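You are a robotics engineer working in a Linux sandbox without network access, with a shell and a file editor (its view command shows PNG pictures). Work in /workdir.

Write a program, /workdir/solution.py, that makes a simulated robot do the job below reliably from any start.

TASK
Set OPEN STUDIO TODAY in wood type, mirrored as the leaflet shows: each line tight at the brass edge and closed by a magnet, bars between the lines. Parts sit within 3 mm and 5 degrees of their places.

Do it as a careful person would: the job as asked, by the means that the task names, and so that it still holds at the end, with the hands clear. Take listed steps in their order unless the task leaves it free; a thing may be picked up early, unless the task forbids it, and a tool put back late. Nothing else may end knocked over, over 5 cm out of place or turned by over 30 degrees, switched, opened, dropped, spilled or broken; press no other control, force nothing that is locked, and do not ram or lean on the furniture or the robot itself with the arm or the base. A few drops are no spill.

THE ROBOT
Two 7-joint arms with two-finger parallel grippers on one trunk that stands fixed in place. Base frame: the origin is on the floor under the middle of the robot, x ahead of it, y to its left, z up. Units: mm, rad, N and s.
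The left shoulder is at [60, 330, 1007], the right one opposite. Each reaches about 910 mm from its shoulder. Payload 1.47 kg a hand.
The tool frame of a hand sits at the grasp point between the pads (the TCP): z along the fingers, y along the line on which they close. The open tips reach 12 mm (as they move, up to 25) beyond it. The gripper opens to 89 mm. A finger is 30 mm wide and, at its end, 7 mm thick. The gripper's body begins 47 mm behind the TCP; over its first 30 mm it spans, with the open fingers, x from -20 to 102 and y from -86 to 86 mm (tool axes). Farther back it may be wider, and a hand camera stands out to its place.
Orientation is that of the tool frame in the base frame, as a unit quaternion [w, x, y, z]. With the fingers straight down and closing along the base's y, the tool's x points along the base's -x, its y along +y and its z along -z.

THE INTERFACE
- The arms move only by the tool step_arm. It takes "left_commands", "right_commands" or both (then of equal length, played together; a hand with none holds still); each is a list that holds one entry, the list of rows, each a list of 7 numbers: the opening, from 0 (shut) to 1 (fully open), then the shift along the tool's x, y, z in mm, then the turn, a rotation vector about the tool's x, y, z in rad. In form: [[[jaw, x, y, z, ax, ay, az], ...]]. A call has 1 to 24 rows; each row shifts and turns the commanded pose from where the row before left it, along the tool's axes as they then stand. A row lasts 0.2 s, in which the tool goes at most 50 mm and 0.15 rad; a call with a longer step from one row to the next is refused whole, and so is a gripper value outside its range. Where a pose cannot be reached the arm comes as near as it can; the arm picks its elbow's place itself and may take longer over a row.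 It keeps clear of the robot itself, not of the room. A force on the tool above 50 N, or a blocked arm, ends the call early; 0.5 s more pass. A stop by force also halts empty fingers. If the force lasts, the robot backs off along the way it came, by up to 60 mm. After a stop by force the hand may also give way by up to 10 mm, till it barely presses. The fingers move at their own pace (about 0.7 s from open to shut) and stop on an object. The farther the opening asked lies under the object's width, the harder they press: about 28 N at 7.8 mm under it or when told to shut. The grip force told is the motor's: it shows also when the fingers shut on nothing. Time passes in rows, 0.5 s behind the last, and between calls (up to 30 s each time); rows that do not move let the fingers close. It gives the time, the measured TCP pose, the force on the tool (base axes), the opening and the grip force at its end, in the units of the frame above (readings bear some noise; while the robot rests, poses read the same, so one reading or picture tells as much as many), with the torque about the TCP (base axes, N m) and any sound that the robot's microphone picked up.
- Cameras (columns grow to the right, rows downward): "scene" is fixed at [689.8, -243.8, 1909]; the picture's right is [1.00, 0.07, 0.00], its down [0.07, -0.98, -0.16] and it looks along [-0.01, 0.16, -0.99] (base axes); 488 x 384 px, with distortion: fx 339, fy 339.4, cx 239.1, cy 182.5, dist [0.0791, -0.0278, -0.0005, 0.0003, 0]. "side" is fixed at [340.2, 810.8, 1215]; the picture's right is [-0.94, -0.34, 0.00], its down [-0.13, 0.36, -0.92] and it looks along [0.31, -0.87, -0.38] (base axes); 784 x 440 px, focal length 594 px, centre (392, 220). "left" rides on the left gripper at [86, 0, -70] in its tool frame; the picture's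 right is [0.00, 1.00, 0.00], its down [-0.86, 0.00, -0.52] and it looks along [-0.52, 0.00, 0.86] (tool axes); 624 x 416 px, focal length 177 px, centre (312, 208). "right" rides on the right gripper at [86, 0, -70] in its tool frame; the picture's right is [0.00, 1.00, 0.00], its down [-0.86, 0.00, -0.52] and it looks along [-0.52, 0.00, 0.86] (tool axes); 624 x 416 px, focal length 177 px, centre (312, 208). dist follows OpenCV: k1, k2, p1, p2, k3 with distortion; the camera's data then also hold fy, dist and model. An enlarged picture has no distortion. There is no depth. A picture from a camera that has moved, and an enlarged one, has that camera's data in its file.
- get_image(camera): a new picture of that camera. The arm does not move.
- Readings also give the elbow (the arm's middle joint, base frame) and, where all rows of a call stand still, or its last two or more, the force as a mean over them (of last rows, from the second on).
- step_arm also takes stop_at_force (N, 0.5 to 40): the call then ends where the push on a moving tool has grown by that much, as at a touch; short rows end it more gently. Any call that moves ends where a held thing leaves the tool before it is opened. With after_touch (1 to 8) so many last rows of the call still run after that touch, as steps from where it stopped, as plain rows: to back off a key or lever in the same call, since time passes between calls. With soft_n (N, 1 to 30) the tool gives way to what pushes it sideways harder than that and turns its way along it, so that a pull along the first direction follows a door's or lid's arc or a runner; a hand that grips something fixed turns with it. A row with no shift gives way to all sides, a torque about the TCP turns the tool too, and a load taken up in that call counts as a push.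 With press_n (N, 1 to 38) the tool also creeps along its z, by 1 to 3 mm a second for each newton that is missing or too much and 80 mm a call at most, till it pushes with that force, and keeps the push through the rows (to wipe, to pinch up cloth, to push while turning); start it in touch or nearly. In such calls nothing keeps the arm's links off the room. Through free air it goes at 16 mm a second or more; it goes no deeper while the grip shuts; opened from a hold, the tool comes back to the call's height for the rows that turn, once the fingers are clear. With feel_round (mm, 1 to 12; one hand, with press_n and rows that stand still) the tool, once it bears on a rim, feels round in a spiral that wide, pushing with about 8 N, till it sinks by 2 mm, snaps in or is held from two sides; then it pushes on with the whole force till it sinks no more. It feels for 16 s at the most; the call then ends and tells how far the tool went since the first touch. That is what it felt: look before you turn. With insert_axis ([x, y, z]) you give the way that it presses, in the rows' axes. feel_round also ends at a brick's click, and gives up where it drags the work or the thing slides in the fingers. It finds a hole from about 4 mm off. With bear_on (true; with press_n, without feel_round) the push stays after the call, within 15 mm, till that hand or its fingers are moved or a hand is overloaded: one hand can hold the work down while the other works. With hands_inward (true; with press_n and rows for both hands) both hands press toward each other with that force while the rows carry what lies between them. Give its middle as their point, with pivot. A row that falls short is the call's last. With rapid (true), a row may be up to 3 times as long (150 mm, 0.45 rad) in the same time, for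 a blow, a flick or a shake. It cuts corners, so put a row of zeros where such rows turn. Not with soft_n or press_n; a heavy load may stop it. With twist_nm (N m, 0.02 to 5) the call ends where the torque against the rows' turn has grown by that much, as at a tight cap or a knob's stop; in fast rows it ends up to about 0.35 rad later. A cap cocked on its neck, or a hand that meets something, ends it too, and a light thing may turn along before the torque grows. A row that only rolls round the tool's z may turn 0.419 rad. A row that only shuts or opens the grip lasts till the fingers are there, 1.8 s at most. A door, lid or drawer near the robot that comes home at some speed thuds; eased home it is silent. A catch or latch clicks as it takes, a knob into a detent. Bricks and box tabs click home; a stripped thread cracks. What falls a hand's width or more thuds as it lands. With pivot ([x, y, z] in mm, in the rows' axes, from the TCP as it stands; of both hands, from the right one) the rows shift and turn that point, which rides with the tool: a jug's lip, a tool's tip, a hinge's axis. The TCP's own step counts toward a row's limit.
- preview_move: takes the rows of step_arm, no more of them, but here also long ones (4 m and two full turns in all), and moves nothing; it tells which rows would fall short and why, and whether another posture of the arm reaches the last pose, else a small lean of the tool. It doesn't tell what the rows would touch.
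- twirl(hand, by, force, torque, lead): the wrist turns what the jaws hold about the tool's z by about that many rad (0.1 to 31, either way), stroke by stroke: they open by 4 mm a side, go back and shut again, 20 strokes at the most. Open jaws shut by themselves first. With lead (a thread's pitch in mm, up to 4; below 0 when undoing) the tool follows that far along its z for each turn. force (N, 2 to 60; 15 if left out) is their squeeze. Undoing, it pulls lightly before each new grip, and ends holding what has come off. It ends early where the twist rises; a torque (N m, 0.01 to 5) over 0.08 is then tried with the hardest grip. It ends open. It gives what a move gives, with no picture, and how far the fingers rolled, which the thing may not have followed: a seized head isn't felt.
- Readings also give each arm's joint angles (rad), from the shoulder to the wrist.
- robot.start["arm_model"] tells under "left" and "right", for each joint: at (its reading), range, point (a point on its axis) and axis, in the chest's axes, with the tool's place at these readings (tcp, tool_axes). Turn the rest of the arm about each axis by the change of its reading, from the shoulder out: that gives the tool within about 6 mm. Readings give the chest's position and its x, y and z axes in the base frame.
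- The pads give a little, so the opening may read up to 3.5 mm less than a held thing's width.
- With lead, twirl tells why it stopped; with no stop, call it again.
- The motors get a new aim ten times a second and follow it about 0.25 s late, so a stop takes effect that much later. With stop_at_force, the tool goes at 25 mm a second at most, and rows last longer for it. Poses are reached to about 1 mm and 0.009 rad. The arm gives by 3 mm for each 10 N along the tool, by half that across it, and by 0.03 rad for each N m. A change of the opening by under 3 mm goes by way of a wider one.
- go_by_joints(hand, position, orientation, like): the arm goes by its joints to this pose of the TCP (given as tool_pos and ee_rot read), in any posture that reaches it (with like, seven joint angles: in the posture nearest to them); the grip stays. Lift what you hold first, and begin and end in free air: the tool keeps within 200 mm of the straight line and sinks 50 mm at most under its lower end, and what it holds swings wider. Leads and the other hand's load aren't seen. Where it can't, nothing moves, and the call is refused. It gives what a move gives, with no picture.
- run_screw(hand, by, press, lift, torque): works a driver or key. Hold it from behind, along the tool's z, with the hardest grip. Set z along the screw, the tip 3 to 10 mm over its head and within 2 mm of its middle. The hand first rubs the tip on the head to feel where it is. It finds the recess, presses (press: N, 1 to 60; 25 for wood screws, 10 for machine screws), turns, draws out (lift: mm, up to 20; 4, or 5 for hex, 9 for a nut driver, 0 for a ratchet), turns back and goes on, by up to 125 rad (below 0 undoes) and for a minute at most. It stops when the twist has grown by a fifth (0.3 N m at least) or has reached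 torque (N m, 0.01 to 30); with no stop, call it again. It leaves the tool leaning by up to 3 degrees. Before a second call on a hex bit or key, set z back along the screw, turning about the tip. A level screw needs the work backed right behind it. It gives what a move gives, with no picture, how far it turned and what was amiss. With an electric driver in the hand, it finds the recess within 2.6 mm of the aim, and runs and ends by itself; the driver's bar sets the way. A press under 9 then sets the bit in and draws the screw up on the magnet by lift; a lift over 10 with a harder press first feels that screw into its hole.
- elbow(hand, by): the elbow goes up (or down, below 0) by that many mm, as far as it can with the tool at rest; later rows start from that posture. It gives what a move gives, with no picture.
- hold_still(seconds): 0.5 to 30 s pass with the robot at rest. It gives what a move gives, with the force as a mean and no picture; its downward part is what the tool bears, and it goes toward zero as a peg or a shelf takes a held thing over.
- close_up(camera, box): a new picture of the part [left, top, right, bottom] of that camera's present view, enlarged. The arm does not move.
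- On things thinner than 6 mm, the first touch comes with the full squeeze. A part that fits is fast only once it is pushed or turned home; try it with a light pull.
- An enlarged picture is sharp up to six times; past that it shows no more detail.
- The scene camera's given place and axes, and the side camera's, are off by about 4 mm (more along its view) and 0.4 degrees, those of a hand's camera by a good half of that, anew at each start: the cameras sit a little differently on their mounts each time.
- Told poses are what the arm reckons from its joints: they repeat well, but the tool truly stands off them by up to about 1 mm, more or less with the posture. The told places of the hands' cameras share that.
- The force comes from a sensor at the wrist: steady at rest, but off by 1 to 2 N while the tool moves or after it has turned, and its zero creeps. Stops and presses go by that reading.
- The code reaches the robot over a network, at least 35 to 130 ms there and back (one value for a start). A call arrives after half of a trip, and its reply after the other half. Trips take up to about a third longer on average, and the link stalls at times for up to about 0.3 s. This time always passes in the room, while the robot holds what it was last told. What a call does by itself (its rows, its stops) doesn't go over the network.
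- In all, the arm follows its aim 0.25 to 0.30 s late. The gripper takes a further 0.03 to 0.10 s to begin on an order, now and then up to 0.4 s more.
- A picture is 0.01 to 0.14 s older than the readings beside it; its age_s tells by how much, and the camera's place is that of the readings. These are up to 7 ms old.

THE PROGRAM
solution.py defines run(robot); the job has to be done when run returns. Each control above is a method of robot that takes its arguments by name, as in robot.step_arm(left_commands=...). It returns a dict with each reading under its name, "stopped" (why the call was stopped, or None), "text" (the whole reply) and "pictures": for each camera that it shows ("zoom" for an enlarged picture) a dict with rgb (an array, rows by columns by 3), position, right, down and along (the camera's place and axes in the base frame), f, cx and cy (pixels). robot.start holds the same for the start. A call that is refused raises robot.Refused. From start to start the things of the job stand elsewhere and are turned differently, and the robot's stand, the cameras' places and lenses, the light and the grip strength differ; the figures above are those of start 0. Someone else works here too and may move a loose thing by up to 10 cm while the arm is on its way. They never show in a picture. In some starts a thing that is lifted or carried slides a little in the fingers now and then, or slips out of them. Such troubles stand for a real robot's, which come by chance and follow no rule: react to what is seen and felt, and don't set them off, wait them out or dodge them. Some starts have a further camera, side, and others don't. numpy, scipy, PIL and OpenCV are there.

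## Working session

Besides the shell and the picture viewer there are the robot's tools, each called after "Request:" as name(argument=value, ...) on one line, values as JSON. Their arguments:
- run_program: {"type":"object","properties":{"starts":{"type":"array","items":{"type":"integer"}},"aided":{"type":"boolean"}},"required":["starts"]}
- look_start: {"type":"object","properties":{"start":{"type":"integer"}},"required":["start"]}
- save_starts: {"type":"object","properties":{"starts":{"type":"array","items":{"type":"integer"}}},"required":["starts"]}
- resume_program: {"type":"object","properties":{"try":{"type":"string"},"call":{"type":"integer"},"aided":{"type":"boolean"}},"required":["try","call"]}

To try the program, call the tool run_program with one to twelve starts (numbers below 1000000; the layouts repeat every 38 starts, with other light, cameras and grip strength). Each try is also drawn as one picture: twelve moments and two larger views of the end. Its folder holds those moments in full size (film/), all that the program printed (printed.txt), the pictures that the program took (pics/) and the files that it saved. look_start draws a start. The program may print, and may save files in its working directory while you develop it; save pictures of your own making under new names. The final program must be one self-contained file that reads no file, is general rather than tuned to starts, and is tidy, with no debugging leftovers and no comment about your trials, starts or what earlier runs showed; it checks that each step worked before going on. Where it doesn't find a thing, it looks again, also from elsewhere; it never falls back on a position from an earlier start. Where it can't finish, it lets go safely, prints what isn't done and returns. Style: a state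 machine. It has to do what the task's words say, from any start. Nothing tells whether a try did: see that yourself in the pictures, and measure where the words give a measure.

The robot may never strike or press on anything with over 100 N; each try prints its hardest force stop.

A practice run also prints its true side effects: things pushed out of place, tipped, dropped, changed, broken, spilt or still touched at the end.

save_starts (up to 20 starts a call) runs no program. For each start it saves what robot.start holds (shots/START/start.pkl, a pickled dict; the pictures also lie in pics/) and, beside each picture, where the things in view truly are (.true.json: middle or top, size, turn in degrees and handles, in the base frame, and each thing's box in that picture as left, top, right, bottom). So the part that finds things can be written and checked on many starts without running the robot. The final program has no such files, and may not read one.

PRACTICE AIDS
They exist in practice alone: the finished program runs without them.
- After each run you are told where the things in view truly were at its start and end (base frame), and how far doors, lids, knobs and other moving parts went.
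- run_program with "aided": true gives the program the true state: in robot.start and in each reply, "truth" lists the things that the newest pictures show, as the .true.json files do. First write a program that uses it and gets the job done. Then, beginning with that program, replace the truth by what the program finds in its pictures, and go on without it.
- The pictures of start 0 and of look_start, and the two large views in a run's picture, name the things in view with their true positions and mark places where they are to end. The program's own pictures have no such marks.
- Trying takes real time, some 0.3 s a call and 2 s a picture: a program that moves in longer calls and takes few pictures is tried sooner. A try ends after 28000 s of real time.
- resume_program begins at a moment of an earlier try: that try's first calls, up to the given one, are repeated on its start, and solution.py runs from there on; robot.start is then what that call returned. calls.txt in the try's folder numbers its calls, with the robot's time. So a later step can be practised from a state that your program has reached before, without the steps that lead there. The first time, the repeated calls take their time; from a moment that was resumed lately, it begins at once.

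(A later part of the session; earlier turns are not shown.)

```bash
cd /workdir && sed -n 1,330p src/80_job.py
```

```text
# --------------------------------------------------------------------------- the job

OVERVIEWS = ((500, -170), (400, -170), (600, -100), (500, 0), (400, -350), (600, -350), (400, 100))
STATIONS = ((35, 170), (35, 380), (35, -170), (35, -380))
ENTRY_GAP = 4.0
CARRY_HEIGHT, HOVER = 32.0, 1.8
ATTEMPTS_PER_SLOT = 14


class Compositor:
    """The job as a state machine: each state does one step, checks it, and returns the state to go on with."""

    def __init__(self, robot):
        JOB[:] = [self]  # DBG
        self.arms = [Arm(robot, "right"), Arm(robot, "left")]
        self.arm = None
        self.overviews = iter(OVERVIEWS)
        self.slots = leaflet_order()
        self.parts, self.leaflet = [], []
        self.setbacks, self.attempts = Setbacks(), Counter()
        self.slot = self.part = self.transfer = self.planner = self.lost_at = None
        self.surveys = self.inspections = 0

    # ---- what is known

    def occupants(self):
        """The parts that sit in their slots; in a line they count only as far as it is unbroken from the brass."""
        seated, broken = {}, set()
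        for slot in self.slots:
            part = next((part for part in self.parts if slot.holds(part)), None)
            if part and slot.line not in broken:
                seated[slot] = part
            elif slot.line is not None:
                broken.add(slot.line)
        return seated

    def loose_parts(self):
        seated = self.occupants().values()
        return [part for part in self.parts if part not in seated]

    def boxes(self, but=None):
        return [part.box for part in self.parts if part is not but]

    def boxes_near(self, spot, but=None):
        """What may hide a part at a spot, or blend with it."""
        reach = 40 + (BAR if but is None else but.kind).high.max()
        return [part.box for part in self.parts
                if part is not but and np.linalg.norm(part.place - spot) < reach + part.kind.high.max()]

    def terrain(self, but=None):
        return Terrain(self.boxes(but) + self.leaflet)

    def planner_for(self, part):
        clear_of_lines = [other.box for other in self.parts
                          if other is not part and channel_of(other.kind, other.T) is None]
        return Planner(self.arms, self.terrain(part), Terrain(clear_of_lines + self.leaflet), self.setbacks)

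    def entries(self, slot):
        """The poses at which a part is lowered into its line, a little way off its neighbour."""
        if slot.line is None:
            return slot.poses
        lag = max([0.0] + [other.offset(part)[1] for other, part in self.occupants().items() if other.line == slot.line])
        return [shifted(T, (ENTRY_GAP + lag) * Y) for T in slot.poses]

    # ---- moving and looking

    def use(self, arm):
        """Gives one arm the press to itself; False if the other cannot make way."""
        if self.arm not in (arm, None) and not self.park():
            return False
        self.arm = arm
        return True

    def route(self, start, goal, load=None):
        """The stops on the lowest way on which the working hand, and the points of its load, pass over everything."""
        arm, terrain = self.arm, self.terrain(None if load is None else self.part)
        points = hand_points(round(max(arm.opening, arm.jaw * FULL_OPENING)))
        points = points if load is None else np.vstack([points, load])
        for level in min(start[2, 3], goal[2, 3]) + np.arange(0, 300, 10):
            ends = [shifted(T, max(0.0, level - T[2, 3]) * Z) for T in (start, goal)]
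            if all(terrain.headroom(apply(T, points), 10) > 10 for T in ends[:1] + arm.path(*ends, 20)):
                break
        return ends + [goal]

    def travel(self, goal, load=None, onward=()):
        """Takes the working hand to a pose, provided that it can get there and through the onward stops."""
        stops = self.route(self.arm.aim, goal, load)
        return self.arm.can_follow(*stops, *onward) and self.arm.move(*stops, rest=3)

    def reach(self, goal, load=None, onward=()):
        """Travels to a pose; if need be, the arm first takes up another posture at its rest pose."""
        arm, arm.stopped = self.arm, None
        for posture in (ELBOW_OUT, ELBOW_UP):
            if self.travel(goal, load, onward):
                return True
            if arm.stopped or not self.park(load):
                return False
            arm.swing_to_rest(posture)
        return self.travel(goal, load, onward)

    def park(self, load=None):
        """Takes the working hand to its rest pose, by another way where the straight one is barred."""
        arm = self.arm
        if arm.resting or self.travel(arm.rest_pose, load):
            return True
        for share, lift in ((0.5, 0), (0.25, 40), (0.0, 100)):
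            way = (arm.rest_pose - arm.aim)[:3, 3]
            if self.travel(shifted(arm.aim, share * way + lift * Z), load) and self.travel(arm.rest_pose, load):
                return True
        return arm.aim[2, 3] > 130 and any(arm.swing_to_rest(posture) for posture in (ELBOW_OUT, ELBOW_UP))

    def look_at(self, spot, reach, **choices):
        """Brings a hand's camera over a spot; False if neither gets there."""
        terrain = self.terrain()
        arms = sorted(self.arms, key=lambda arm: np.linalg.norm(spot - arm.shoulder) - 60 * (arm is self.arm))
        for go, count, arm in [(self.travel, 6, arms[0]), (self.reach, 1, arms[0]), (self.reach, 3, arms[1])]:
            for T in islice(lookouts(arm, terrain, spot, reach, **choices), count):
                arm.open_on_the_way(FULL_OPENING)
                if self.use(arm) and go(T):
                    return True
        return False

    def anchor(self):
        """Sets the working arm's frame anew by the chase, which is under its camera."""
        views = [self.arm.view_of(CHASE_CORNERS, 3)]
        for end in (-1, 1):
            rim = corners((-CHASE_INNER[0], -end * BRASS_Y, 0), (CHASE_INNER[0], end * CHASE_OUTER[1], WALL_HEIGHT))
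            if views[0].contains(views[0].project(rim.mean(0))) and views[0].scale_at(rim.mean(0)) < 1.6:
                views.append(self.arm.view_of(rim, 3))
        T, fit = fit_chase_closely(views, self.boxes())
        log("  anchor", T[:3, 3].round(2), round(heading(T[:3, 0]), 2), round(fit.support, 2), fit.count, len(views))  # DBG
        if fit.support > 0.45 and fit.count > 60:
            self.arm.adopt(T)

    def review(self):
        """Measures all that is set; False if no camera gets over the chase."""
        seated = self.occupants()
        if not self.look_at(np.zeros(3), 230):
            return False
        self.anchor()
        for line in range(len(LINES)):
            members = [part for slot, part in seated.items() if slot.line == line]
            if members:
                self.measure(members)
        return True

    def scan(self, spot, radius):
        """Recognises the unknown parts round a spot from where the camera is; gives the spots left unexplained."""
        wide, views, doubtful = self.arm.wide_view(), [], []
        for material in ("brown", "red", "wood"):
            margin = 20 + max(np.linalg.norm(kind.high) for kind in KINDS[material])
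            tried = []
            while True:
                seed = next((seed for seed, _ in self.unexplained(wide, material)
                             if np.linalg.norm((seed - spot)[:2]) < radius and on_desk(seed, self.surveys)
                             and all(np.linalg.norm(seed - other) > 4 for other in tried)), None)
                if seed is None:
                    break
                tried.append(seed)
                frame = seed + corners((-margin, -margin, 0), (margin, margin, 0))
                view = next((view for view in views if view.contains(view.project(frame)).all()
                             and (material == "brown" or view.scale_at(seed) > 2)), None)
                if view is None:
                    view = self.arm.view_of(seed, margin + 25)
                    views.append(view)
                if not self.identify([view], material, seed):
                    doubtful.append((material, seed))
        return doubtful

    def unexplained(self, view, material):
        """The patches of a material's colour that no known thing accounts for."""
        known = covered(view, chase_boxes()[5::2] + self.leaflet + view.finger_boxes(), 2.5)
        for other in KINDS:
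            shown = covered(view, [part.box for part in self.parts if part.kind.material == other], 2.5)
            known |= shown if other == material else shown & view.mask(other, DEEP_SHADE)
        return blobs(view, view.mask(material) & ~known, 900 if material == "brown" else 130)

    def missing(self, material):
        """The kinds of a material of which not all parts are found."""
        lacking = Counter(slot.kind for slot in self.slots) - Counter(part.kind for part in self.parts)
        return [kind for kind in lacking if kind.material == material]

    def identify(self, views, material, spot, leaning=False):
        """Adds the part that the views show at a spot to the known ones, and gives it; None if there is none."""
        best = None
        for k, view in enumerate(views):
            near = [blob for blob in self.unexplained(view, material) if np.linalg.norm(blob[0] - spot) < 35]
            if near and (best is None or best.match < SURE):
                part = recognise(views[k:] + views[:k], material, *near[0], self.boxes_near(spot),
                                 self.missing(material) if leaning else ())
                if part and (best is None or part.match > best.match):
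                    best = part
        if best and all(np.linalg.norm(best.place - part.place) > 11 for part in self.parts):
            self.parts.append(best)
            log("  found", best, round(best.match, 2), "z %.1f yaw %.0f" % (best.place[2], heading(best.T[:3, 0])), best.T[2, :3].round(2))  # DBG
            return best
        log("  nothing", material, spot.round())  # DBG
        return None

    def study(self, material, spot):
        """Looks at a spot from above and, unless a part plainly stands upright there, from the sides."""
        views = []
        if self.look_at(spot, 200):
            views.append(self.arm.view_of(spot, 130 if material == "brown" else 50))
            if not any(np.linalg.norm(seed - spot) < 35 for seed, _ in self.unexplained(views[0], material)):
                return None
            part = self.identify(views, material, spot, leaning=True)
            if part and part.upright and part.match >= SURE:
                return part
            if part:
                self.parts.remove(part)
                spot = part.place
        for rolls in ((60, 90, 30), (-60, -90, -30), (150, -150, 0)):
            if material != "brown" and self.look_at(spot, 230, leans=(55, 40), rolls=rolls):
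                views.append(self.arm.view_of(spot, 50))
        part = self.identify(views, material, spot, leaning=True)
        if part:
            part.studied = True
        return part

    def resolve(self, doubtful):
        """Takes a closer look at the unexplained spots that no known part accounts for."""
        seen = []
        for material, spot in doubtful:
            known = [part.place for part in self.parts if part.kind.material == material]
            if len(known) < sum(slot.kind.material == material for slot in self.slots) and all(
                    np.linalg.norm(spot - other) > 22 for other in known + seen):
                seen.append(spot)
                self.study(material, spot)

    # ---- the states

    def stow(self):
        """Takes both hands to their rest poses, from which the way to the press is open."""
        self.arm = None
        for arm in self.arms:
            arm.adopt(arm.base)
            arm.lens = Lens()
            arm.move(shifted(arm.aim, max(0.0, WORK_HEIGHT + 290 - arm.aim[2, 3]) * Z), rest=0)
            arm.move(arm.rest_pose)
            if not arm.swing_to_rest(ELBOW_OUT) and not arm.swing_to_rest(ELBOW_UP) and not arm.resting:
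                print("The {} arm cannot make way, and nothing is set.".format(arm.side))
                return None
        return self.find_press

    def find_press(self):
        """Looks for the chase from above, from one place after another."""
        right = self.arm = self.arms[0]
        for x, y in self.overviews:
            right.move(pose(tool_down(heading(np.array([x, y, 0]) - right.shoulder) + 150), (x, y, WORK_HEIGHT + 300)), rest=3)
            view = right.view_of(corners((x - 200, y - 160, WORK_HEIGHT), (x + 200, y + 170, WORK_HEIGHT)), 0)
            for guess in chase_guesses(view, WORK_HEIGHT):
                T, fit = fit_chase_coarsely(view, guess)
                log("press", T[:3, 3].round(1), round(fit.support, 2), fit.count)  # DBG
                if fit.support > 0.55 and fit.count > 300:
                    for arm in self.arms:
                        arm.adopt(pose(T[:3, :3], (*T[:2, 3], WORK_HEIGHT)))
                    return self.calibrate
        print("The chase was not found, and nothing is set.")
        return None

    def calibrate(self):
        for arm in self.arms:
            if not (self.use(arm) and any(self.calibrate_camera(height) for height in (150, 180)) and self.touch_floor()):
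                return self.stow
        if self.look_at(np.array([90.0, 0, 0]), 380):
            self.leaflet = leaflet_boxes(self.arm.wide_view())
            log("leaflet", self.leaflet[:1] and self.leaflet[0][1:])  # DBG
        return self.survey

    def calibrate_camera(self, height):
        """Finds how the camera truly sits on the hand, from views of the chase at several rolls."""
        arm, views = self.arm, []
        out = -arm.shoulder * [1, 1, 0]
        spot = out / np.linalg.norm(out) * min(0.0, 670 - np.linalg.norm(out)) + height * Z
        sense = 1 if arm.side == "right" else -1
        for roll, shift in ((140, 0), (50, 0), (-40, 0), (-130, 0), (-130, np.array([-40, -50 * sense, -40]))):
            arm.move(pose(tool_down(heading(out) + sense * roll), spot + shift), rest=4)
            views.append(arm.view_of(CHASE_CORNERS, 5))
        balance_white(views, np.eye(4))
        T, fit = calibrate_lens(views, np.eye(4))
        log("lens", arm.side, fit.x[:3].round(1), (fit.x[3:6] * 1000).round(1), fit.x[6:9].round(1), round(fit.support, 2), arm.lens.gain.round(2))  # DBG
        arm.adopt(T)
        return fit.support > 0.5

    def touch_floor(self):
        """Ties the height that the camera sees to the finger tips, by a light touch on the chase's floor."""
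        arm = self.arm
        spot = np.array([-50.0, np.sign(arm.shoulder[1]) * 55, tip_reach(30)])
        T = next((T for lean in (0, 10, 20, 30) for T in [pose(tool_down(0, lean), spot)] if arm.strain(T) < np.inf), None)
        if T is None:
            return False
        arm.open_on_the_way(30)
        arm.move(shifted(T, 70 * Z), shifted(T, 22 * Z))
        arm.feel(shifted(T, 12 * Z), 3, 4)
        touched = arm.feel(shifted(T, -15 * Z), 3, 1.2)
        floor = apply(arm.tool, hand_points(round(arm.opening)))[:, 2].min()
        log("touch", touched, round(floor, 2), arm.force.round(1), round(arm.opening, 1))  # DBG
        arm.open_on_the_way(FULL_OPENING)
        arm.move(shifted(arm.aim, 90 * Z), rest=0)
        if touched:
            arm.lens.offset = inverse(CAMERA_IN_TOOL) @ pose(p=-floor * Z) @ CAMERA_IN_TOOL @ arm.lens.offset
            arm.adopt(pose(p=floor * Z))
        return touched

    def survey(self):
        """Finds all loose parts; each later survey looks from other places and farther out."""
        self.parts = list(self.occupants().values())
        stations = [np.array([x, y, 0.0]) for x, y in STATIONS]
        if self.surveys:
            stations = [np.zeros(3)] + [station * [1, 1 + 0.15 * self.surveys, 1] + (-1) ** self.surveys * 50 * X for station in stations]
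        doubtful = []
        for station in stations:
            if self.look_at(station, 300):
                doubtful += self.scan(station, 200 + 40 * self.surveys)
        self.resolve(doubtful)
        self.surveys += 1
        log("survey:", sorted(part.kind.name for part in self.parts))  # DBG
        return self.choose

    def search(self):
        """Looks anew at everything loose round the spot where a part was lost."""
        spot = self.lost_at * [1, 1, 0]
        self.parts = [part for part in self.parts if part in self.occupants().values()
                      or part is not self.part and np.linalg.norm((part.place - spot)[:2]) > 130]
        if abs(spot[1]) < CHASE_OUTER[1] + 60:
            self.review()
        if self.look_at(spot, 300):
```

```bash
cd /workdir && sed -n 330,660p src/80_job.py
```

```text
        if self.look_at(spot, 300):
            self.resolve(self.scan(spot, 175))
        return self.choose

    def choose(self):
        """Picks the next slot in the leaflet's order, and the transfer that brings it nearer to being filled."""
        seated = self.occupants()
        stuck = {slot.line for slot in self.slots if slot not in seated and self.attempts[slot] > ATTEMPTS_PER_SLOT}
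        self.slot = next((slot for slot in self.slots if slot not in seated and slot.line not in stuck), None)
        if self.slot is None or None in stuck:
            return self.inspect
        self.attempts[self.slot] += 1
        loose, kind = self.loose_parts(), self.slot.kind
        strays = sorted((part for part in loose if in_chase(part.place)), key=lambda part: -part.place @ [0, 1, 30])
        fitting = [part for part in loose if part.kind is kind and part.upright]
        fallen = sorted((part for part in loose if part.kind.material == kind.material and not part.upright),
                        key=lambda part: abs(part.kind.size[0] - kind.size[0]))
        wanted = strays[:1] or fitting or fallen[:1]
        if wanted and not wanted[0].upright and not wanted[0].studied:
            self.parts.remove(wanted[0])
            self.study(wanted[0].kind.material, wanted[0].place)
            return self.choose
        if not wanted:
            if self.surveys > 5:
                self.attempts[self.slot] += ATTEMPTS_PER_SLOT
                return self.choose
            return self.survey
        neighbours = sorted((part for part in loose if part not in wanted
                             and np.linalg.norm(part.place - wanted[0].place) < 75),
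                            key=lambda part: np.linalg.norm(part.place - wanted[0].place))
        for group in [wanted] + [[part] for part in neighbours]:
            plans = []
            for part in group:
                planner = self.planner_for(part)
                if part in fitting and part in wanted and len(strays) <= 1:
                    transfer = planner.to_slot(part, self.entries(self.slot))
                elif part.upright or part not in wanted:
                    transfer = planner.aside(part.kind, part.T)
                else:
                    transfer = planner.to_upright(part)
                if transfer:
                    plans.append((transfer.cost + 0.3 * (transfer.arm is not self.arm), part, transfer, planner))
            if plans:
                _, self.part, self.transfer, self.planner = min(plans, key=lambda plan: plan[0])
                log(str(self.slot), "<-", self.part, self.transfer.arm.side, "cost %.1f gap %.1f" % (self.transfer.cost, self.transfer.gap), "to", self.transfer.goal[:3, 3].round(), "lean", round(np.degrees(np.arccos(min(1, -(self.part.T @ self.transfer.grip.tool)[2, 2])))))  # DBG
                return self.approach
        self.attempts[self.slot] += 3
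        self.part, self.lost_at = wanted[0], wanted[0].place
        log("no plan for", self.part)  # DBG
        return self.search

    def approach(self):
        """Goes over the part and makes sure that it is still there."""
        part, (_, arm, grip, gap, goal) = self.part, self.transfer
        if not self.use(arm):
            return self.finish
        arm.open_on_the_way(grip.width + 2 * gap)
        tool, last = part.T @ grip.tool, goal @ grip.tool
        onward = [tool] + self.route(shifted(tool, 15 * Z), shifted(last, CARRY_HEIGHT * Z), self.load) + [last]
        if not self.reach(shifted(tool @ BACK_OFF, 15 * Z), onward=onward):
            if arm.stopped:
                return self.stumbled("the way to the part was blocked")
            self.setbacks.add(arm, tool)
            return self.choose
        view = arm.view_of(part.kind.corners(part.T), 10)
        seen = refined([view], part.kind, part.T, self.boxes_near(part.place, part))
        log("  hover", round(seen.match, 2), (seen.place - part.place).round(1), round(degrees_between(seen.T, part.T), 1), "z %.1f" % seen.place[2])  # DBG
        if seen.match < (0.8 if part.upright else 0.5):
            self.parts.remove(part)
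            again = self.identify([view], part.kind.material, part.place)
            if again and (again.kind is not part.kind or again.match > seen.match + 0.03):
                return self.choose
            if again:
                self.parts.remove(again)
            self.parts.append(part)
            if seen.match < max(PLAUSIBLE, 0.8 - 0.1 * self.attempts[self.slot]):
                return self.stumbled("the part is not where it was")
        shift, part.T = distance(seen.T, part.T), seen.T
        room, costs = self.planner.pick(part.kind, part.T, grip)
        if shift > 15 or costs[self.arms.index(arm)] == np.inf:
            return self.choose
        self.transfer = self.transfer._replace(gap=min(room, gap))
        return self.grasp

    def grasp(self):
        """Takes hold of the part and lifts it."""
        mishap = self.take_hold()
        if mishap:
            return self.stumbled(mishap)
        self.arm.move(shifted(self.arm.aim, 15 * Z), step=5, rest=0)
        return self.carry

    def take_hold(self):
        """Lowers the fingers round the part and shuts them; if that fails, draws back and tells why."""
        _, arm, grip, gap, _ = self.transfer
        tool = self.part.T @ grip.tool
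        arm.open_on_the_way(grip.width + 2 * gap)
        arm.move(tool @ BACK_OFF, rest=0)
        if arm.feel(tool, 5, 4) and distance(arm.tool, tool) > 2.5:
            arm.move(tool @ BACK_OFF, rest=0)
            return "the fingers met something"
        arm.set_opening(0)
        log("  shut", round(arm.opening, 1), "of", grip.width, (arm.tool - tool)[:3, 3].round(1), arm.force.round(1))  # DBG
        if not self.holding():
            arm.set_opening(max(grip.width, arm.opening) + 2 * gap)
            arm.move(tool @ BACK_OFF, rest=0)
            return "the grip was not the part's width"
        return None

    @property
    def load(self):
        """Points on the part as it is to be held, in the tool's frame."""
        return apply(inverse(self.transfer.grip.tool), self.part.kind.body.points[::3])

    def holding(self):
        return -4.5 < self.arm.opening - self.transfer.grip.width < 1.5

    def carry(self):
        """Takes the part over its goal."""
        _, arm, grip, _, goal = self.transfer
        tool = goal @ grip.tool
        if in_chase(goal[:3, 3]) and RNG.random() < DROPS and self.holding() and self.attempts[self.slot] < 2:  # DBG
            stops = self.route(arm.aim, shifted(tool, CARRY_HEIGHT * Z), self.load)  # DBG
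            way = arm.path(stops[0], stops[1], 8)  # DBG
            k = max(0, len(way) - 1 - int(RNG.uniform(0, 20)))  # DBG
            if arm.can_follow(stops[0], way[k]) and arm.move(stops[0], way[k], rest=0):  # DBG
                arm.open_on_the_way(grip.width + 20); arm.play(way[k:k + 4] + [way[min(k + 3, len(way) - 1)]] * 2)  # DBG
                log("  TEST DROP", self.part.kind.name, (way[k] @ inverse(grip.tool))[:3, 3].round())  # DBG
                return self.dropped()  # DBG
        arrived = self.holding() and self.reach(shifted(tool, CARRY_HEIGHT * Z), self.load, [tool])
        if not self.holding() or not arrived and arm.stopped and "force" not in arm.stopped:
            arm.play([arm.aim] * 3)
            if not self.holding():
                return self.dropped()
        if not arrived:
            return self.put_back
        return self.set_in if in_chase(goal[:3, 3]) else self.put_down

    def put_back(self):
        """Returns a part that cannot be set as it is held."""
        self.setbacks.add(self.arm, self.part.T @ self.transfer.grip.tool)
        self.transfer = self.transfer._replace(goal=self.part.T)
        self.reach(shifted(self.part.T @ self.transfer.grip.tool, CARRY_HEIGHT * Z), self.load)
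        return self.put_down if self.holding() else self.dropped()

    def put_down(self):
        """Sets the part down on the bed."""
        _, arm, grip, _, goal = self.transfer
        tool = goal @ grip.tool
        if not arm.feel(shifted(tool, 7 * Z), 5, 5):
            arm.feel(shifted(tool, -4 * Z), 3, 1.5)
        log("  down", (arm.tool - tool)[:3, 3].round(1), arm.force.round(1))  # DBG
        if not self.holding():
            return self.dropped()
        origin, self.part.T = self.part.place, pose(levelled(goal), goal[:3, 3])
        self.let_go(4.0)
        if in_chase(origin) and self.review():
            self.resolve(self.scan(np.zeros(3), 140))
        if np.abs(goal[2, :3]).max() < 0.99:
            self.lost_at = goal[:3, 3]
            return self.search
        return self.choose

    def let_go(self, gap):
        self.arm.set_opening(self.transfer.grip.width + 2 * gap)
        self.arm.move(shifted(self.arm.aim, 15 * Z), step=7.5, rest=0)
        self.arm.move(shifted(self.arm.aim, 25 * Z), rest=3)

    def in_hand(self):
        """Where the held part truly is in the tool's frame, or None."""
        arm, kind = self.arm, self.part.kind
        expected = arm.tool @ inverse(self.transfer.grip.tool)
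        view, others = arm.view_of(kind.corners(expected), 8), self.boxes_near(expected[:3, 3], self.part)
        seen = held_part(view, kind, expected, others)
        log("  in hand", round(seen.match, 2), (seen.place - expected[:3, 3]).round(2), np.degrees(rotation_vector(seen.T[:3, :3] @ expected[:3, :3].T)).round(2))  # DBG
        if seen.match < PLAUSIBLE:
            return None
        self.transfer = self.transfer._replace(grip=self.transfer.grip._replace(tool=inverse(seen.T) @ arm.tool))
        return seen.T

    def set_in(self):
        """Lowers the part into its channel or notches, and pushes a letter or magnet tight toward the brass."""
        arm, slot, origin = self.arm, self.slot, self.part.T
        for across, back in ((0.0, 0), (0.6, 3), (-0.6, 3), (1.2, 6), (-1.2, 6)):
            self.part.T = arm.tool @ inverse(self.transfer.grip.tool)
            self.anchor()
            self.part.T = origin
            if self.in_hand() is None:
                return self.put_back if self.holding() else self.dropped()
            tool = shifted(self.transfer.goal @ self.transfer.grip.tool, (across, back * (slot.line is not None), 0))
            tips = apply(tool, hand_points(round(arm.opening)))[:, 2].min()
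            drop = max(0.3, 1.0 - tips) if slot.line is None else max(HOVER, WALL_HEIGHT + 0.8 - tips)
            if drop > 7 or arm.slack(shifted(tool, 15 * Z)) < 2:
                return self.put_back
            self.lower(tool, drop)
            log("  lowered", (arm.tool - tool)[:3, 3].round(2), "drop %.1f" % drop, arm.force.round(1), bool(arm.stopped))  # DBG
            if not self.holding():
                return self.dropped()
            if arm.tool[2, 3] - tool[2, 3] < drop + 3:
                break
            arm.move(shifted(tool, CARRY_HEIGHT * Z), step=10, rest=3)
        else:
            return self.put_back
        return self.seat

    def lower(self, tool, drop):
        """Goes down to `drop` over the tool pose, trimming the arm's drift on the way; ends early at a touch."""
        arm = self.arm
        arm.move(shifted(tool, 27 * Z), rest=0)
        for height, trim in ((WALL_HEIGHT + 7, 1.0), (WALL_HEIGHT + 2.5, 0.6)):
            if not arm.move(shifted(tool, height * Z), step=3, rest=1, trim=trim, stop_at_force=5):
                return
            log("  above", (arm.tool - tool)[:3, 3].round(2), np.degrees(rotation_vector(arm.tool[:3, :3] @ tool[:3, :3].T)).round(2))  # DBG
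        arm.play([shifted(tool, height * Z) for height in np.linspace(WALL_HEIGHT + 1.5, drop, 11)], stop_at_force=12)

    def seat(self):
        """Slides a held letter or magnet toward the brass until it bears lightly there, and lets go of the part."""
        arm, slot, grip = self.arm, self.slot, self.transfer.grip
        if slot.line is not None:
            y = slot.T[1, 3] + (self.transfer.goal[:3, :3] @ grip.tool[:3, 3])[1]
            for force in (1.5, 2.2, 3.0):
                overshoot = 3.0 if slot.kind is MAGNET else 0.4
                arm.feel(shifted(arm.aim, (y - overshoot - arm.aim[1, 3]) * Y), force, 0.5)
                log("  pushed", round(arm.tool[1, 3] - y, 2), arm.force.round(1), bool(arm.stopped))  # DBG
                if arm.tool[1, 3] - y < 0.8:
                    break
            room = apply(arm.tool, hand_points(round(arm.opening)))[:, 2].min() - WALL_HEIGHT - 0.8
            arm.feel(shifted(arm.aim, -np.clip(room, 0.1, HOVER) * Z), 3, 0.6)
        self.part.T = pose((arm.tool @ inverse(grip.tool))[:3, :3], slot.T[:3, 3])
        self.let_go(RELEASE_GAP)
        return self.check

    def measure(self, parts):
        """Sets the poses of parts in the chase anew from one close-up, and forgets those that are not there."""
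        view = self.arm.view_of(np.vstack([part.kind.corners(part.T) for part in parts]), 12)
        for part in parts:
            others, best = self.boxes_near(part.place, part), None
            for lag in (0.0, 3.0, 6.0):
                seen = refined([view], part.kind, shifted(part.T, lag * Y), others, 2.5)
                best = seen if best is None or seen.match > best.match + 0.05 else best
                if best.match >= SURE:
                    break
            log("  measured", part.kind.name, round(best.match, 2), *[(slot.offset(best).round(2), round(min(degrees_between(best.T, T) for T in slot.poses), 1), slot.holds(best)) for slot in [min(self.slots, key=lambda slot: distance(slot.T, best.T))]][0])  # DBG
            if best.match < 0.62:
                self.parts.remove(part)
            else:
                part.T = best.T

    def check(self):
        """Looks whether the part sits in its slot, and whether a magnet has closed its line without a gap."""
        part, slot = self.part, self.slot
        self.measure([part])
        if part not in self.parts:
            self.lost_at = part.place
            return self.search
        if part.kind is MAGNET and slot.offset(part)[1] > 1.2 and channel_of(MAGNET, part.T) == slot.line:
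            self.attempts[slot] += 1
            if self.attempts[slot] < 4:
                return self.tighten
        for place, other in self.occupants().items():
            if slot.line is not None and place.line == slot.line and slot.holds(part):
                other.T = shifted(other.T, min(0.0, max(slot.offset(part)[1], 0.0) - place.offset(other)[1]) * Y)
        return self.choose

    def tighten(self):
        """Takes hold of the magnet where it stands, to push it up to its line."""
        up, closing = Z, np.round(self.transfer.grip.tool[:3, 1])
        lean = np.degrees(np.arcsin(self.transfer.grip.tool[:3, 0] @ up))
        grip = Grip(*grip_on(MAGNET, up, closing, lean, WALL_HEIGHT + 2.5, -np.round(self.part.T[1, :3])), 0.0)
        self.transfer = self.transfer._replace(grip=grip, gap=RELEASE_GAP)
        if self.take_hold():
            return self.choose
        self.arm.move(shifted(self.arm.aim, HOVER * Z), step=1)
        return self.seat

    def stumbled(self, reason):
        """Notes a setback and has another look at the place."""
        print("Trying again for {}: {}.".format(self.slot, reason))
        log("  ", self.arm.stopped, self.arm.joints)  # DBG
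        self.setbacks.add(self.arm, self.part.T @ self.transfer.grip.tool)
        self.lost_at = self.part.place
        return self.search

    def dropped(self):
        print("Trying again for {}: the part left the fingers.".format(self.slot))
        log("  ", self.arm.stopped, self.arm.tool[:3, 3].round())  # DBG
        self.lost_at = self.arm.tool[:3, 3].copy()
        self.arm.move(shifted(self.arm.aim, 30 * Z), rest=0)
        return self.search

    def inspect(self):
        """Measures the whole forme once more; whatever is off goes back to being chosen."""
        self.inspections += 1
        before = len(self.occupants())
        if not self.review() or len(self.occupants()) == before or self.inspections > 3:
            return self.finish
        self.part, self.lost_at = None, np.zeros(3)
        return self.search

    def finish(self):
        """Takes the hands clear and tells what is not done."""
        self.park()
        seated = self.occupants()
        missing = [str(slot) for slot in self.slots if slot not in seated]
        print("Not set: " + ", ".join(missing) + "." if missing else "All three lines are set and closed.")
        return None


def on_desk(spot, surveys):
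    """Whether a spot lies in the stretch of desk that is searched; it grows from survey to survey."""
    return -150 < spot[0] < 215 + 50 * surveys and abs(spot[1]) < 485 + 50 * surveys


DROPS, RNG = 0.3, np.random.default_rng()  # DBG
JOB, CALLS = [], [0, __import__("time").time()]  # DBG
def log(*words):  # DBG
    open("log.txt", "a").write("%d %4.0f " % (CALLS[0], __import__("time").time() - CALLS[1]) + " ".join(map(str, words)) + "\n")  # DBG
class Counted:  # DBG
    def __init__(self, robot): self.robot, self.start, self.Refused = robot, robot.start, robot.Refused  # DBG
    def __getattr__(self, name): CALLS[0] += 1; return getattr(self.robot, name)  # DBG


def run(robot):
    robot = Counted(robot); np.set_printoptions(suppress=True)  # DBG
    state = Compositor(robot).stow
    while state is not None:
        state = state()
```

```bash
cd /workdir && cat src/45_parts.py src/50_finding.py
```

```text
# --------------------------------------------------------------------------- the parts

class Kind:
    """The shape and looks of one kind of part: a box, with a raised letter on it if it is type."""

    edge_floor = 4.0

    def __init__(self, name, size, material, tint, outlines=(), foot=0.0, rounding=0.0):
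        self.name, self.size, self.material, self.tint = name, np.array(size, float), material, tint
        self.low, self.high = -self.size / 2, self.size / 2
        self.outlines = [np.reshape(outline, (-1, 2)).astype(float) for outline in outlines]
        self.body_low, self.body_high = self.low + [0, 0, foot], self.high.copy()
        self.reversible = name in ("bar", "magnet", "O", "I", "N", "S")
        if self.outlines:
            self.body_high[2] -= RELIEF
            sides = [(a, b) for outline in self.outlines for a, b in zip(outline, np.roll(outline, -1, 0))]
            points = [along(a, b, 1.3) for a, b in sides]
            tangents = np.vstack([np.tile((b - a) / np.linalg.norm(b - a), (len(p), 1))
                                  for (a, b), p in zip(sides, points)])
            self.ink = Edges(*(np.pad(array, ((0, 0), (0, 1)))
                               for array in (np.vstack(points), tangents, tangents[:, ::-1] * [1, -1])))
        self.body = BoxOutline(self.body_low, self.body_high, max(1.3, self.size[1] / 50), 1.0, rounding)
        ticks = [np.linspace(low + 1, high - 1, 14) for low, high in zip(self.body_low, self.body_high)]
        faces = [(k, sign, np.array(list(product(*ticks[:k], [bound[k]], *ticks[k + 1:]))))
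                 for k in range(3) for sign, bound in ((-1, self.body_low), (1, self.body_high))]
        self.skin = np.vstack([points for _, _, points in faces])
        self.skin_normals = np.vstack([np.tile(sign * np.eye(3)[k] * np.prod(np.delete(self.size, k)), (len(points), 1))
                                       for k, sign, points in faces])

    def box(self, T):
        return T, self.low, self.high

    def corners(self, T):
        return apply(T, corners(self.low, self.high))

    def shows_foot(self, eye):
        return self.low[2] < self.body_low[2] > eye[2]

    def outline(self, view, T):
        """The outline in pixels of the part's body at pose T in the camera's frame."""
        return cv2.convexHull(view.pixels(apply(T, self.body.corners)).astype(np.float32))[:, 0]

    def draw(self, view, T, canvas, origin=(0, 0), scale=1.0):
        """Paints 1 where the part shows its material and 2 where it shows ink or a steel foot."""
        def fixed(u):
            return np.round(((u - origin + 0.5) * scale - 0.5) * 16).astype(np.int32)

        cv2.fillConvexPoly(canvas, fixed(self.outline(view, T)), 1, shift=4)
        if self.shows_foot(inverse(T)[:3, 3]):
            foot = view.pixels(apply(T, corners(self.low, (*self.high[:2], self.body_low[2]))))
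            cv2.fillConvexPoly(canvas, fixed(cv2.convexHull(np.float32(foot))[:, 0]), 2, shift=4)
        if self.outlines and inverse(T)[2, 3] > self.body_high[2]:
            for z in np.linspace(self.body_high[2], self.high[2], 3):
                shapes = [view.pixels(apply(T, np.c_[o, np.full(len(o), z)])) for o in self.outlines]
                cv2.fillPoly(canvas, [fixed(shape) for shape in shapes], 2, shift=4)
        return canvas

    def edges(self, view, T, others):
        """The edges that show at pose T in the camera's frame; wood has no outline against wood or brass."""
        eye = inverse(T)[:3, 3]
        edges = self.body.seen_from(eye, self.shows_foot(eye))
        walls = walls_near((view.camera @ T)[:3, 3])
        keep = ~hidden(view.camera[:3, 3], apply(view.camera @ T, edges.points), walls)
        if self.material != "red":
            beyond = apply(view.camera @ T, eye + 1.4 * (edges.points - edges.inward - eye))
            keep &= ~hidden(view.camera[:3, 3], beyond, list(others) + walls[5::2])
        edges = Edges(*(array[keep] for array in edges))
        if not self.outlines or eye[2] <= self.body_high[2]:
            return edges
        ink = self.ink.points.copy()
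        facing = ((eye - ink) * self.ink.inward).sum(1) > 0
        ink[:, 2] = np.where(facing, self.body_high[2], self.high[2])
        edges = Edges(*map(np.vstack, zip(edges, (ink, self.ink.tangents, self.ink.inward))))
        canvas = self.draw(view, T, np.zeros(view.rgb.shape[:2], np.uint8))
        seen = apply(T, edges.points)
        u = view.pixels(seen)
        tangent = view.pixels(seen + 0.1 * edges.tangents @ T[:3, :3].T) - u
        normal = tangent[:, ::-1] * [1, -1] / np.maximum(np.linalg.norm(tangent, axis=1), 1e-9)[:, None]
        inward = view.pixels(seen + 0.1 * edges.inward @ T[:3, :3].T) - u
        normal *= np.sign((normal * inward).sum(1))[:, None] * max(2.0, 0.45 * view.f / T[2, 3])
        inside, outside = (np.clip(np.round(u + s * normal), 0, np.array(canvas.shape[::-1]) - 1).astype(int)
                           for s in (1, -1))
        keep = (canvas[inside[:, 1], inside[:, 0]] == 1) & (canvas[outside[:, 1], outside[:, 0]] != 1)
        return Edges(*(array[keep] for array in edges))


LETTERS = {name: Kind(name, (width, 40, 23), "wood", (1.0, 0.0, -0.75), outlines)
           for name, (width, *outlines) in TYPE.items()}
MAGNET = Kind("magnet", (24, 36, 22), "red", (1.0, -1.0, 0.0), foot=3.5, rounding=1.5)
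BAR = Kind("bar", (18, 199, 12), "brown", (1.0, -0.4, -0.6), rounding=1.2)


# --------------------------------------------------------------------------- finding parts

KINDS = {"wood": list(LETTERS.values()), "red": [MAGNET], "brown": [BAR]}
FALLEN = (turn(Y, 90), turn(Y, -90), turn(X, 90), turn(X, -90), turn(X, 180))
PLAUSIBLE, LIKELY, SURE = 0.42, 0.72, 0.88
DEEP_SHADE = 0.4


class Part:
    """A part, where it was last seen, and how well it then matched the picture (0 to 1)."""

    def __init__(self, kind, T, match):
        self.kind, self.T, self.match = kind, T, match
        self.studied = False

    @property
    def box(self):
        return self.kind.box(self.T)

    @property
    def place(self):
        return self.T[:3, 3]

    @property
    def upright(self):
        return self.T[2, 2] > 0.75

    def __str__(self):
        return "{} at ({:.0f}, {:.0f})".format(self.kind.name, *self.place[:2])


def in_chase(point):
    return bool(np.all(np.abs(point[:2]) < CHASE_OUTER))


def ground(point):
    """The height of what lies under a point: the chase's floor, the bed or the desk."""
    if in_chase(point):
        return 0.0
    return BED_Z if np.all(np.abs(point[:2]) < BED_HALF) else DESK_Z


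def up_axis(T):
    """The axis of the frame T that points most nearly up, in that frame."""
    k = np.abs(T[2, :3]).argmax()
    return np.eye(3)[k] * np.sign(T[2, k])


def levelled(T):
    """The orientation of T without its slight tilt."""
    up = T[:3, :3] @ up_axis(T)
    axis = np.cross(up, Z)
    return rotation(axis * np.arccos(min(up[2], 1.0)) / max(np.linalg.norm(axis), 1e-9)) @ T[:3, :3]


def slopes_at(spot):
    """The ways in which a part may lie at a spot, as (tilt, height under its middle): flat, or on the bed's edge."""
    slopes = [(np.eye(3), ground(spot))]
    for k in range(2):
        beyond = np.abs(spot[:2]) - BED_HALF
        if abs(beyond[k]) < 22 and beyond[1 - k] < 15:
            outward = np.eye(3)[k] * np.sign(spot[k])
            slopes.append((turn(np.cross(Z, outward), 17), BED_Z - 2))
    return slopes


def perches_at(spot):
    """The ways in which a part may lie on other things, or lean on them, as (tilt, height under its middle)."""
    return [(np.eye(3), ground(spot) + 17)] + [(turn(axis, 27), ground(spot) + 10) for axis in (X, -X, Y, -Y)]


def covered(view, boxes, margin=0.0):
    """The pixels of a view that the boxes cover."""
    canvas = np.zeros(view.rgb.shape[:2], np.uint8)
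    back = inverse(view.camera)
    for T, low, high in boxes:
        seen = apply(back @ T, corners(np.subtract(low, margin), np.add(high, margin)))
        if seen[:, 2].min() > 5:
            cv2.fillConvexPoly(canvas, cv2.convexHull(np.round(view.pixels(seen)).astype(np.int32)), 1)
    return canvas > 0


def blobs(view, mask, least_area):
    """The patches of a mask that cover at least so many square mm, as (spot on the press, pixels), largest first."""
    joined = cv2.morphologyEx(mask.astype(np.uint8), cv2.MORPH_CLOSE, np.ones((3, 3)))
    count, labels, stats, middles = cv2.connectedComponentsWithStats(joined)
    found = []
    for i in 1 + np.argsort(-stats[1:, cv2.CC_STAT_AREA]):
        if stats[i, cv2.CC_STAT_AREA] < 12:
            break
        spot = view.on_plane(middles[i], 6.0)
        if stats[i, cv2.CC_STAT_AREA] / view.scale_at(spot) ** 2 >= least_area:
            found.append((spot, labels == i))
    return found


def likeness(view, kind, T, others):
    """How well the colours on a part at T agree with the picture, and how much of the part shows."""
    eye = view.camera[:3, 3]
    weight = np.maximum(((apply(inverse(T), eye) - kind.skin) * kind.skin_normals).sum(1), 0)
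    points, weight = apply(T, kind.skin[weight > 0]), weight[weight > 0] / weight.sum()
    u = view.project(points)
    shows = view.contains(u) & ~hidden(eye, points, view.finger_boxes() + walls_near(T[:3, 3]) + list(others))
    columns, rows = np.round(u[shows]).astype(int).T
    drawn = kind.draw(view, inverse(view.camera) @ T, np.zeros(view.rgb.shape[:2], np.uint8))
    agreement = 1.0
    for label, agreeing, rim in ((1, view.mask(kind.material, DEEP_SHADE), 0.4), (2, ~view.mask(kind.material), 1.3)):
        size = 1 + 2 * max(1, round(rim * view.scale_at(T[:3, 3])))
        share = weight[shows] * cv2.erode(np.uint8(drawn == label), np.ones((size, size)))[rows, columns]
        agreement *= (share @ agreeing[rows, columns] + 0.01) / (share.sum() + 0.01)
    return agreement, weight[shows].sum()


def judged(views, kind, T, fit, others):
    """A part at a fitted pose, with its match to the views."""
    agreement, shown = np.array([likeness(view, kind, T, others) for view in views]).T
    usable = fit.count >= 20 and shown.max() > 0.25
    return Part(kind, T, fit.support * np.average(agreement, weights=shown) if usable else 0.0)


def flush(view, T, others):
    """A bar's pose T, slid along its length to where the picture has its ends."""
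    ticks = np.arange(-260, 261)
    points = apply(T, ticks[:, None] * Y + BAR.high @ np.abs(up_axis(T)) * up_axis(T))
    u = view.project(points)
    shows = view.contains(u) & ~hidden(view.camera[:3, 3], points, view.finger_boxes() + list(others))
    columns, rows = np.round(u[shows]).astype(int).T
    votes = np.zeros(len(ticks))
    votes[shows] = 2.0 * view.mask("brown", DEEP_SHADE)[rows, columns] - 1
    score = np.convolve(votes, np.ones(int(BAR.size[1])), "same") - 0.05 * np.abs(ticks) + 4 * (ticks == 0)
    return T @ pose(p=ticks[score.argmax()] * Y)


def refined(views, kind, T, others=(), reach=8.0):
    """A part fitted to the views from a guess T; if it seems to stand flat, it is fitted as standing flat."""
    T = flush(views[0], T, others) if kind is BAR else T
    reaches = [r for r in (8.0, 5.0, 3.5, 2.5) if r <= min(reach, kind.size.max() / 7)]
    T, _ = fit_pose(kind, views, T, (6, 6, 6, 0.12, 0.12, 0.2), reaches + [2.0, 1.5], others)
    T, fit = fit_pose(kind, views, T, (4, 4, 4, 0.15, 0.15, 0.15), (1.5, 1.0, 0.7), others)
    best = judged(views, kind, T, fit, others)
    up, eye = up_axis(T), views[0].camera[:3, 3]
    if best.match < 0.4 or (T[:3, :3] @ up)[2] < np.cos(np.radians(25)):
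        return best
    heights = {ground(T[:3, 3] + shift) + kind.high @ np.abs(up) for shift in (3 * X, -3 * X, 3 * Y, -3 * Y)}
    height = min(heights, key=lambda z: abs(z - T[2, 3]))
    if abs(height - T[2, 3]) < 0.05 * np.linalg.norm(eye - T[:3, 3]):
        flat = pose(levelled(T), eye + (T[:3, 3] - eye) * (height - eye[2]) / (T[2, 3] - eye[2]))
        spread = np.r_[3 - 2.97 * np.abs(up), 0.1 * np.abs(up)]
        flat = judged(views, kind, *fit_pose(kind, views, flat, spread, (2.0, 1.5, 1.0, 0.7), others), others)
        sunk = in_chase(T[:3, 3]) and kind.corners(T)[:, 2].min() < -1.0
        if flat.match > best.match - (0.25 if sunk else 0.1 if degrees_between(flat.T, T) < 5 else 0.03):
            return flat
    return best


def held_part(view, kind, T, others):
    """A part fitted between the fingers from a guess T.

    It counts as swung in them only if that fits clearly better; a magnet's outline does not tell.
    """
    view.opening += 5
    T = flush(view, T, others) if kind is BAR else T
    closing = np.abs(np.round(view.tool[:3, 1] @ T[:3, :3]))
    spreads = [np.r_[5 - 4 * closing, 0.01 + swing * closing] for swing in (0.004, 0.15)]
    firm, swung = (judged([view], kind, *fit_pose(kind, [view], T, spread, (5, 3.5, 2.5, 1.5, 1, 0.7, 0.5), others), others)
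                   for spread in spreads)
    return swung if kind is not MAGNET and swung.match > firm.match + 0.04 else firm


def best_guesses(view, kinds, attitudes, slopes, spot, blob, unknown):
    """The poses at which drawings of the kinds best cover a blob, tried at every turn about the upright."""
    radius = max(np.linalg.norm(kind.high) for kind in kinds)
    scale = min(1.0, 30 / radius / view.scale_at(spot))
    rows, columns = np.nonzero(blob)
    half = int(radius * view.scale_at(spot) * scale * 1.3) + 3
    border = 1.7 * half / scale
    origin = np.array([columns.min(), rows.min()]) - border
    size = ((np.array([np.ptp(columns), np.ptp(rows)]) + 2 * border) * scale).astype(int) + 1
    evidence = 0.5 * view.mask(kinds[0].material) + 0.5 * view.mask(kinds[0].material, 0.6)
    evidence = cv2.GaussianBlur(np.float32(np.where(unknown, 0.5, evidence)), (0, 0), 0.4 / scale)
    warp = np.c_[scale * np.eye(2), (0.5 - origin) * scale - 0.5]
    evidence = cv2.warpAffine(evidence, warp, tuple(size), borderValue=0.5)
    ticks = [origin[k] + (np.arange(size[k] - 2 * half) + half + 0.5) / scale - 0.5 for k in (0, 1)]
    back, middle = inverse(view.camera), view.project(spot)
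    corner = middle - (half + 0.5) / scale + 0.5
    weights = np.float32([0.0, 2.0, -1.2, -0.5])
    guesses = []
    for kind, attitude, (tilt, floor) in product(kinds, attitudes, slopes):
        z = floor + kind.high @ np.abs(attitude[2])
        half_turn = kind.reversible and abs(attitude[2, 2]) > 0.5
        scores = []
        for yaw in range(0, 180 if half_turn else 360, 10):
            R = tilt @ turn(Z, yaw) @ attitude
            drawn = kind.draw(view, back @ pose(R, view.on_plane(middle, z)),
                              np.zeros((2 * half + 1,) * 2, np.uint8), corner, scale)
            drawn[(cv2.dilate(drawn, np.ones((5, 5))) > 0) & (drawn == 0)] = 3
            _, score, _, (i, j) = cv2.minMaxLoc(cv2.matchTemplate(evidence, weights[drawn], cv2.TM_CCORR))
            scores.append((score - np.sum(drawn == 1), kind, pose(R, view.on_plane((ticks[0][i], ticks[1][j]), z))))
        guesses += [guess for k, guess in enumerate(scores)
                    if guess[0] >= max(scores[k - 1][0], scores[k + 1 - len(scores)][0])]
    guesses.sort(key=lambda guess: -guess[0])
    return [guess[1:] for guess in guesses[:3 + (len(kinds) + 2 * len(slopes)) // 2]]


def bar_guesses(view, spot, blob):
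    """Poses of a bar along a blob, lying on the ground or on other things."""
    pixels = np.argwhere(blob)[::3, ::-1]
    for rise in (0.0, WALL_HEIGHT, 2 * WALL_HEIGHT):
        points = view.on_plane(pixels, ground(spot) + BAR.high[2] + rise)
        way = np.linalg.eigh(np.cov(points.T))[1][:, 2]
        yield BAR, pose(turn(Z, heading(way) + 90), points.mean(0))


def recognise(views, material, spot, blob, others, missing=()):
    """The part that best explains a blob of the first view, or None. Missing kinds may also lean on something."""
    unknown = covered(views[0], views[0].finger_boxes() + others, 0.5)
    searches = [(kinds, attitudes, slopes) for kinds, slopes in ((KINDS[material], slopes_at(spot)), (missing, perches_at(spot)))
                for attitudes in ([np.eye(3)], FALLEN) if kinds]
    rounds = [bar_guesses(views[0], spot, blob)] if material == "brown" else (
        best_guesses(views[0], *search, spot, blob, unknown) for search in searches)
    best = None
    for guesses in rounds:
        for kind, T in guesses:
            part = refined(views, kind, T, others)
            if best is None or part.match > best.match:
                best = part
        if best.match >= SURE:
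            break
    return best if best.match >= LIKELY else None


def leaflet_boxes(view):
    """Steps that enclose the leaflet, which leans back from its foot behind the bed."""
    xs, ys = np.arange(BED_HALF[0] + 2, 260.0, 2), np.arange(-600.0, 600.0, 2)
    paper = view.plan(np.uint8(view.mask("paper")), pose(p=DESK_Z * Z), xs, ys)
    count, labels, stats, _ = cv2.connectedComponentsWithStats(cv2.morphologyEx(paper, cv2.MORPH_CLOSE, np.ones((5, 5))))
    if count < 2 or stats[1:, cv2.CC_STAT_WIDTH].max() < 100:
        return []
    rows, columns = np.nonzero(labels == 1 + stats[1:, cv2.CC_STAT_WIDTH].argmax())
    foot = xs[int(np.percentile(rows, 0.5))]
    span = ys[columns[xs[rows] < foot + 16]]
    return [(np.eye(4), (foot + back - 2, span.min() - 4, DESK_Z), (foot + back + 10, span.max() + 4, DESK_Z + rise))
            for back in range(0, 200, 10) for rise in [min(LEAFLET_SLOPE * (back + 10), LEAFLET_HEIGHT)]]
```

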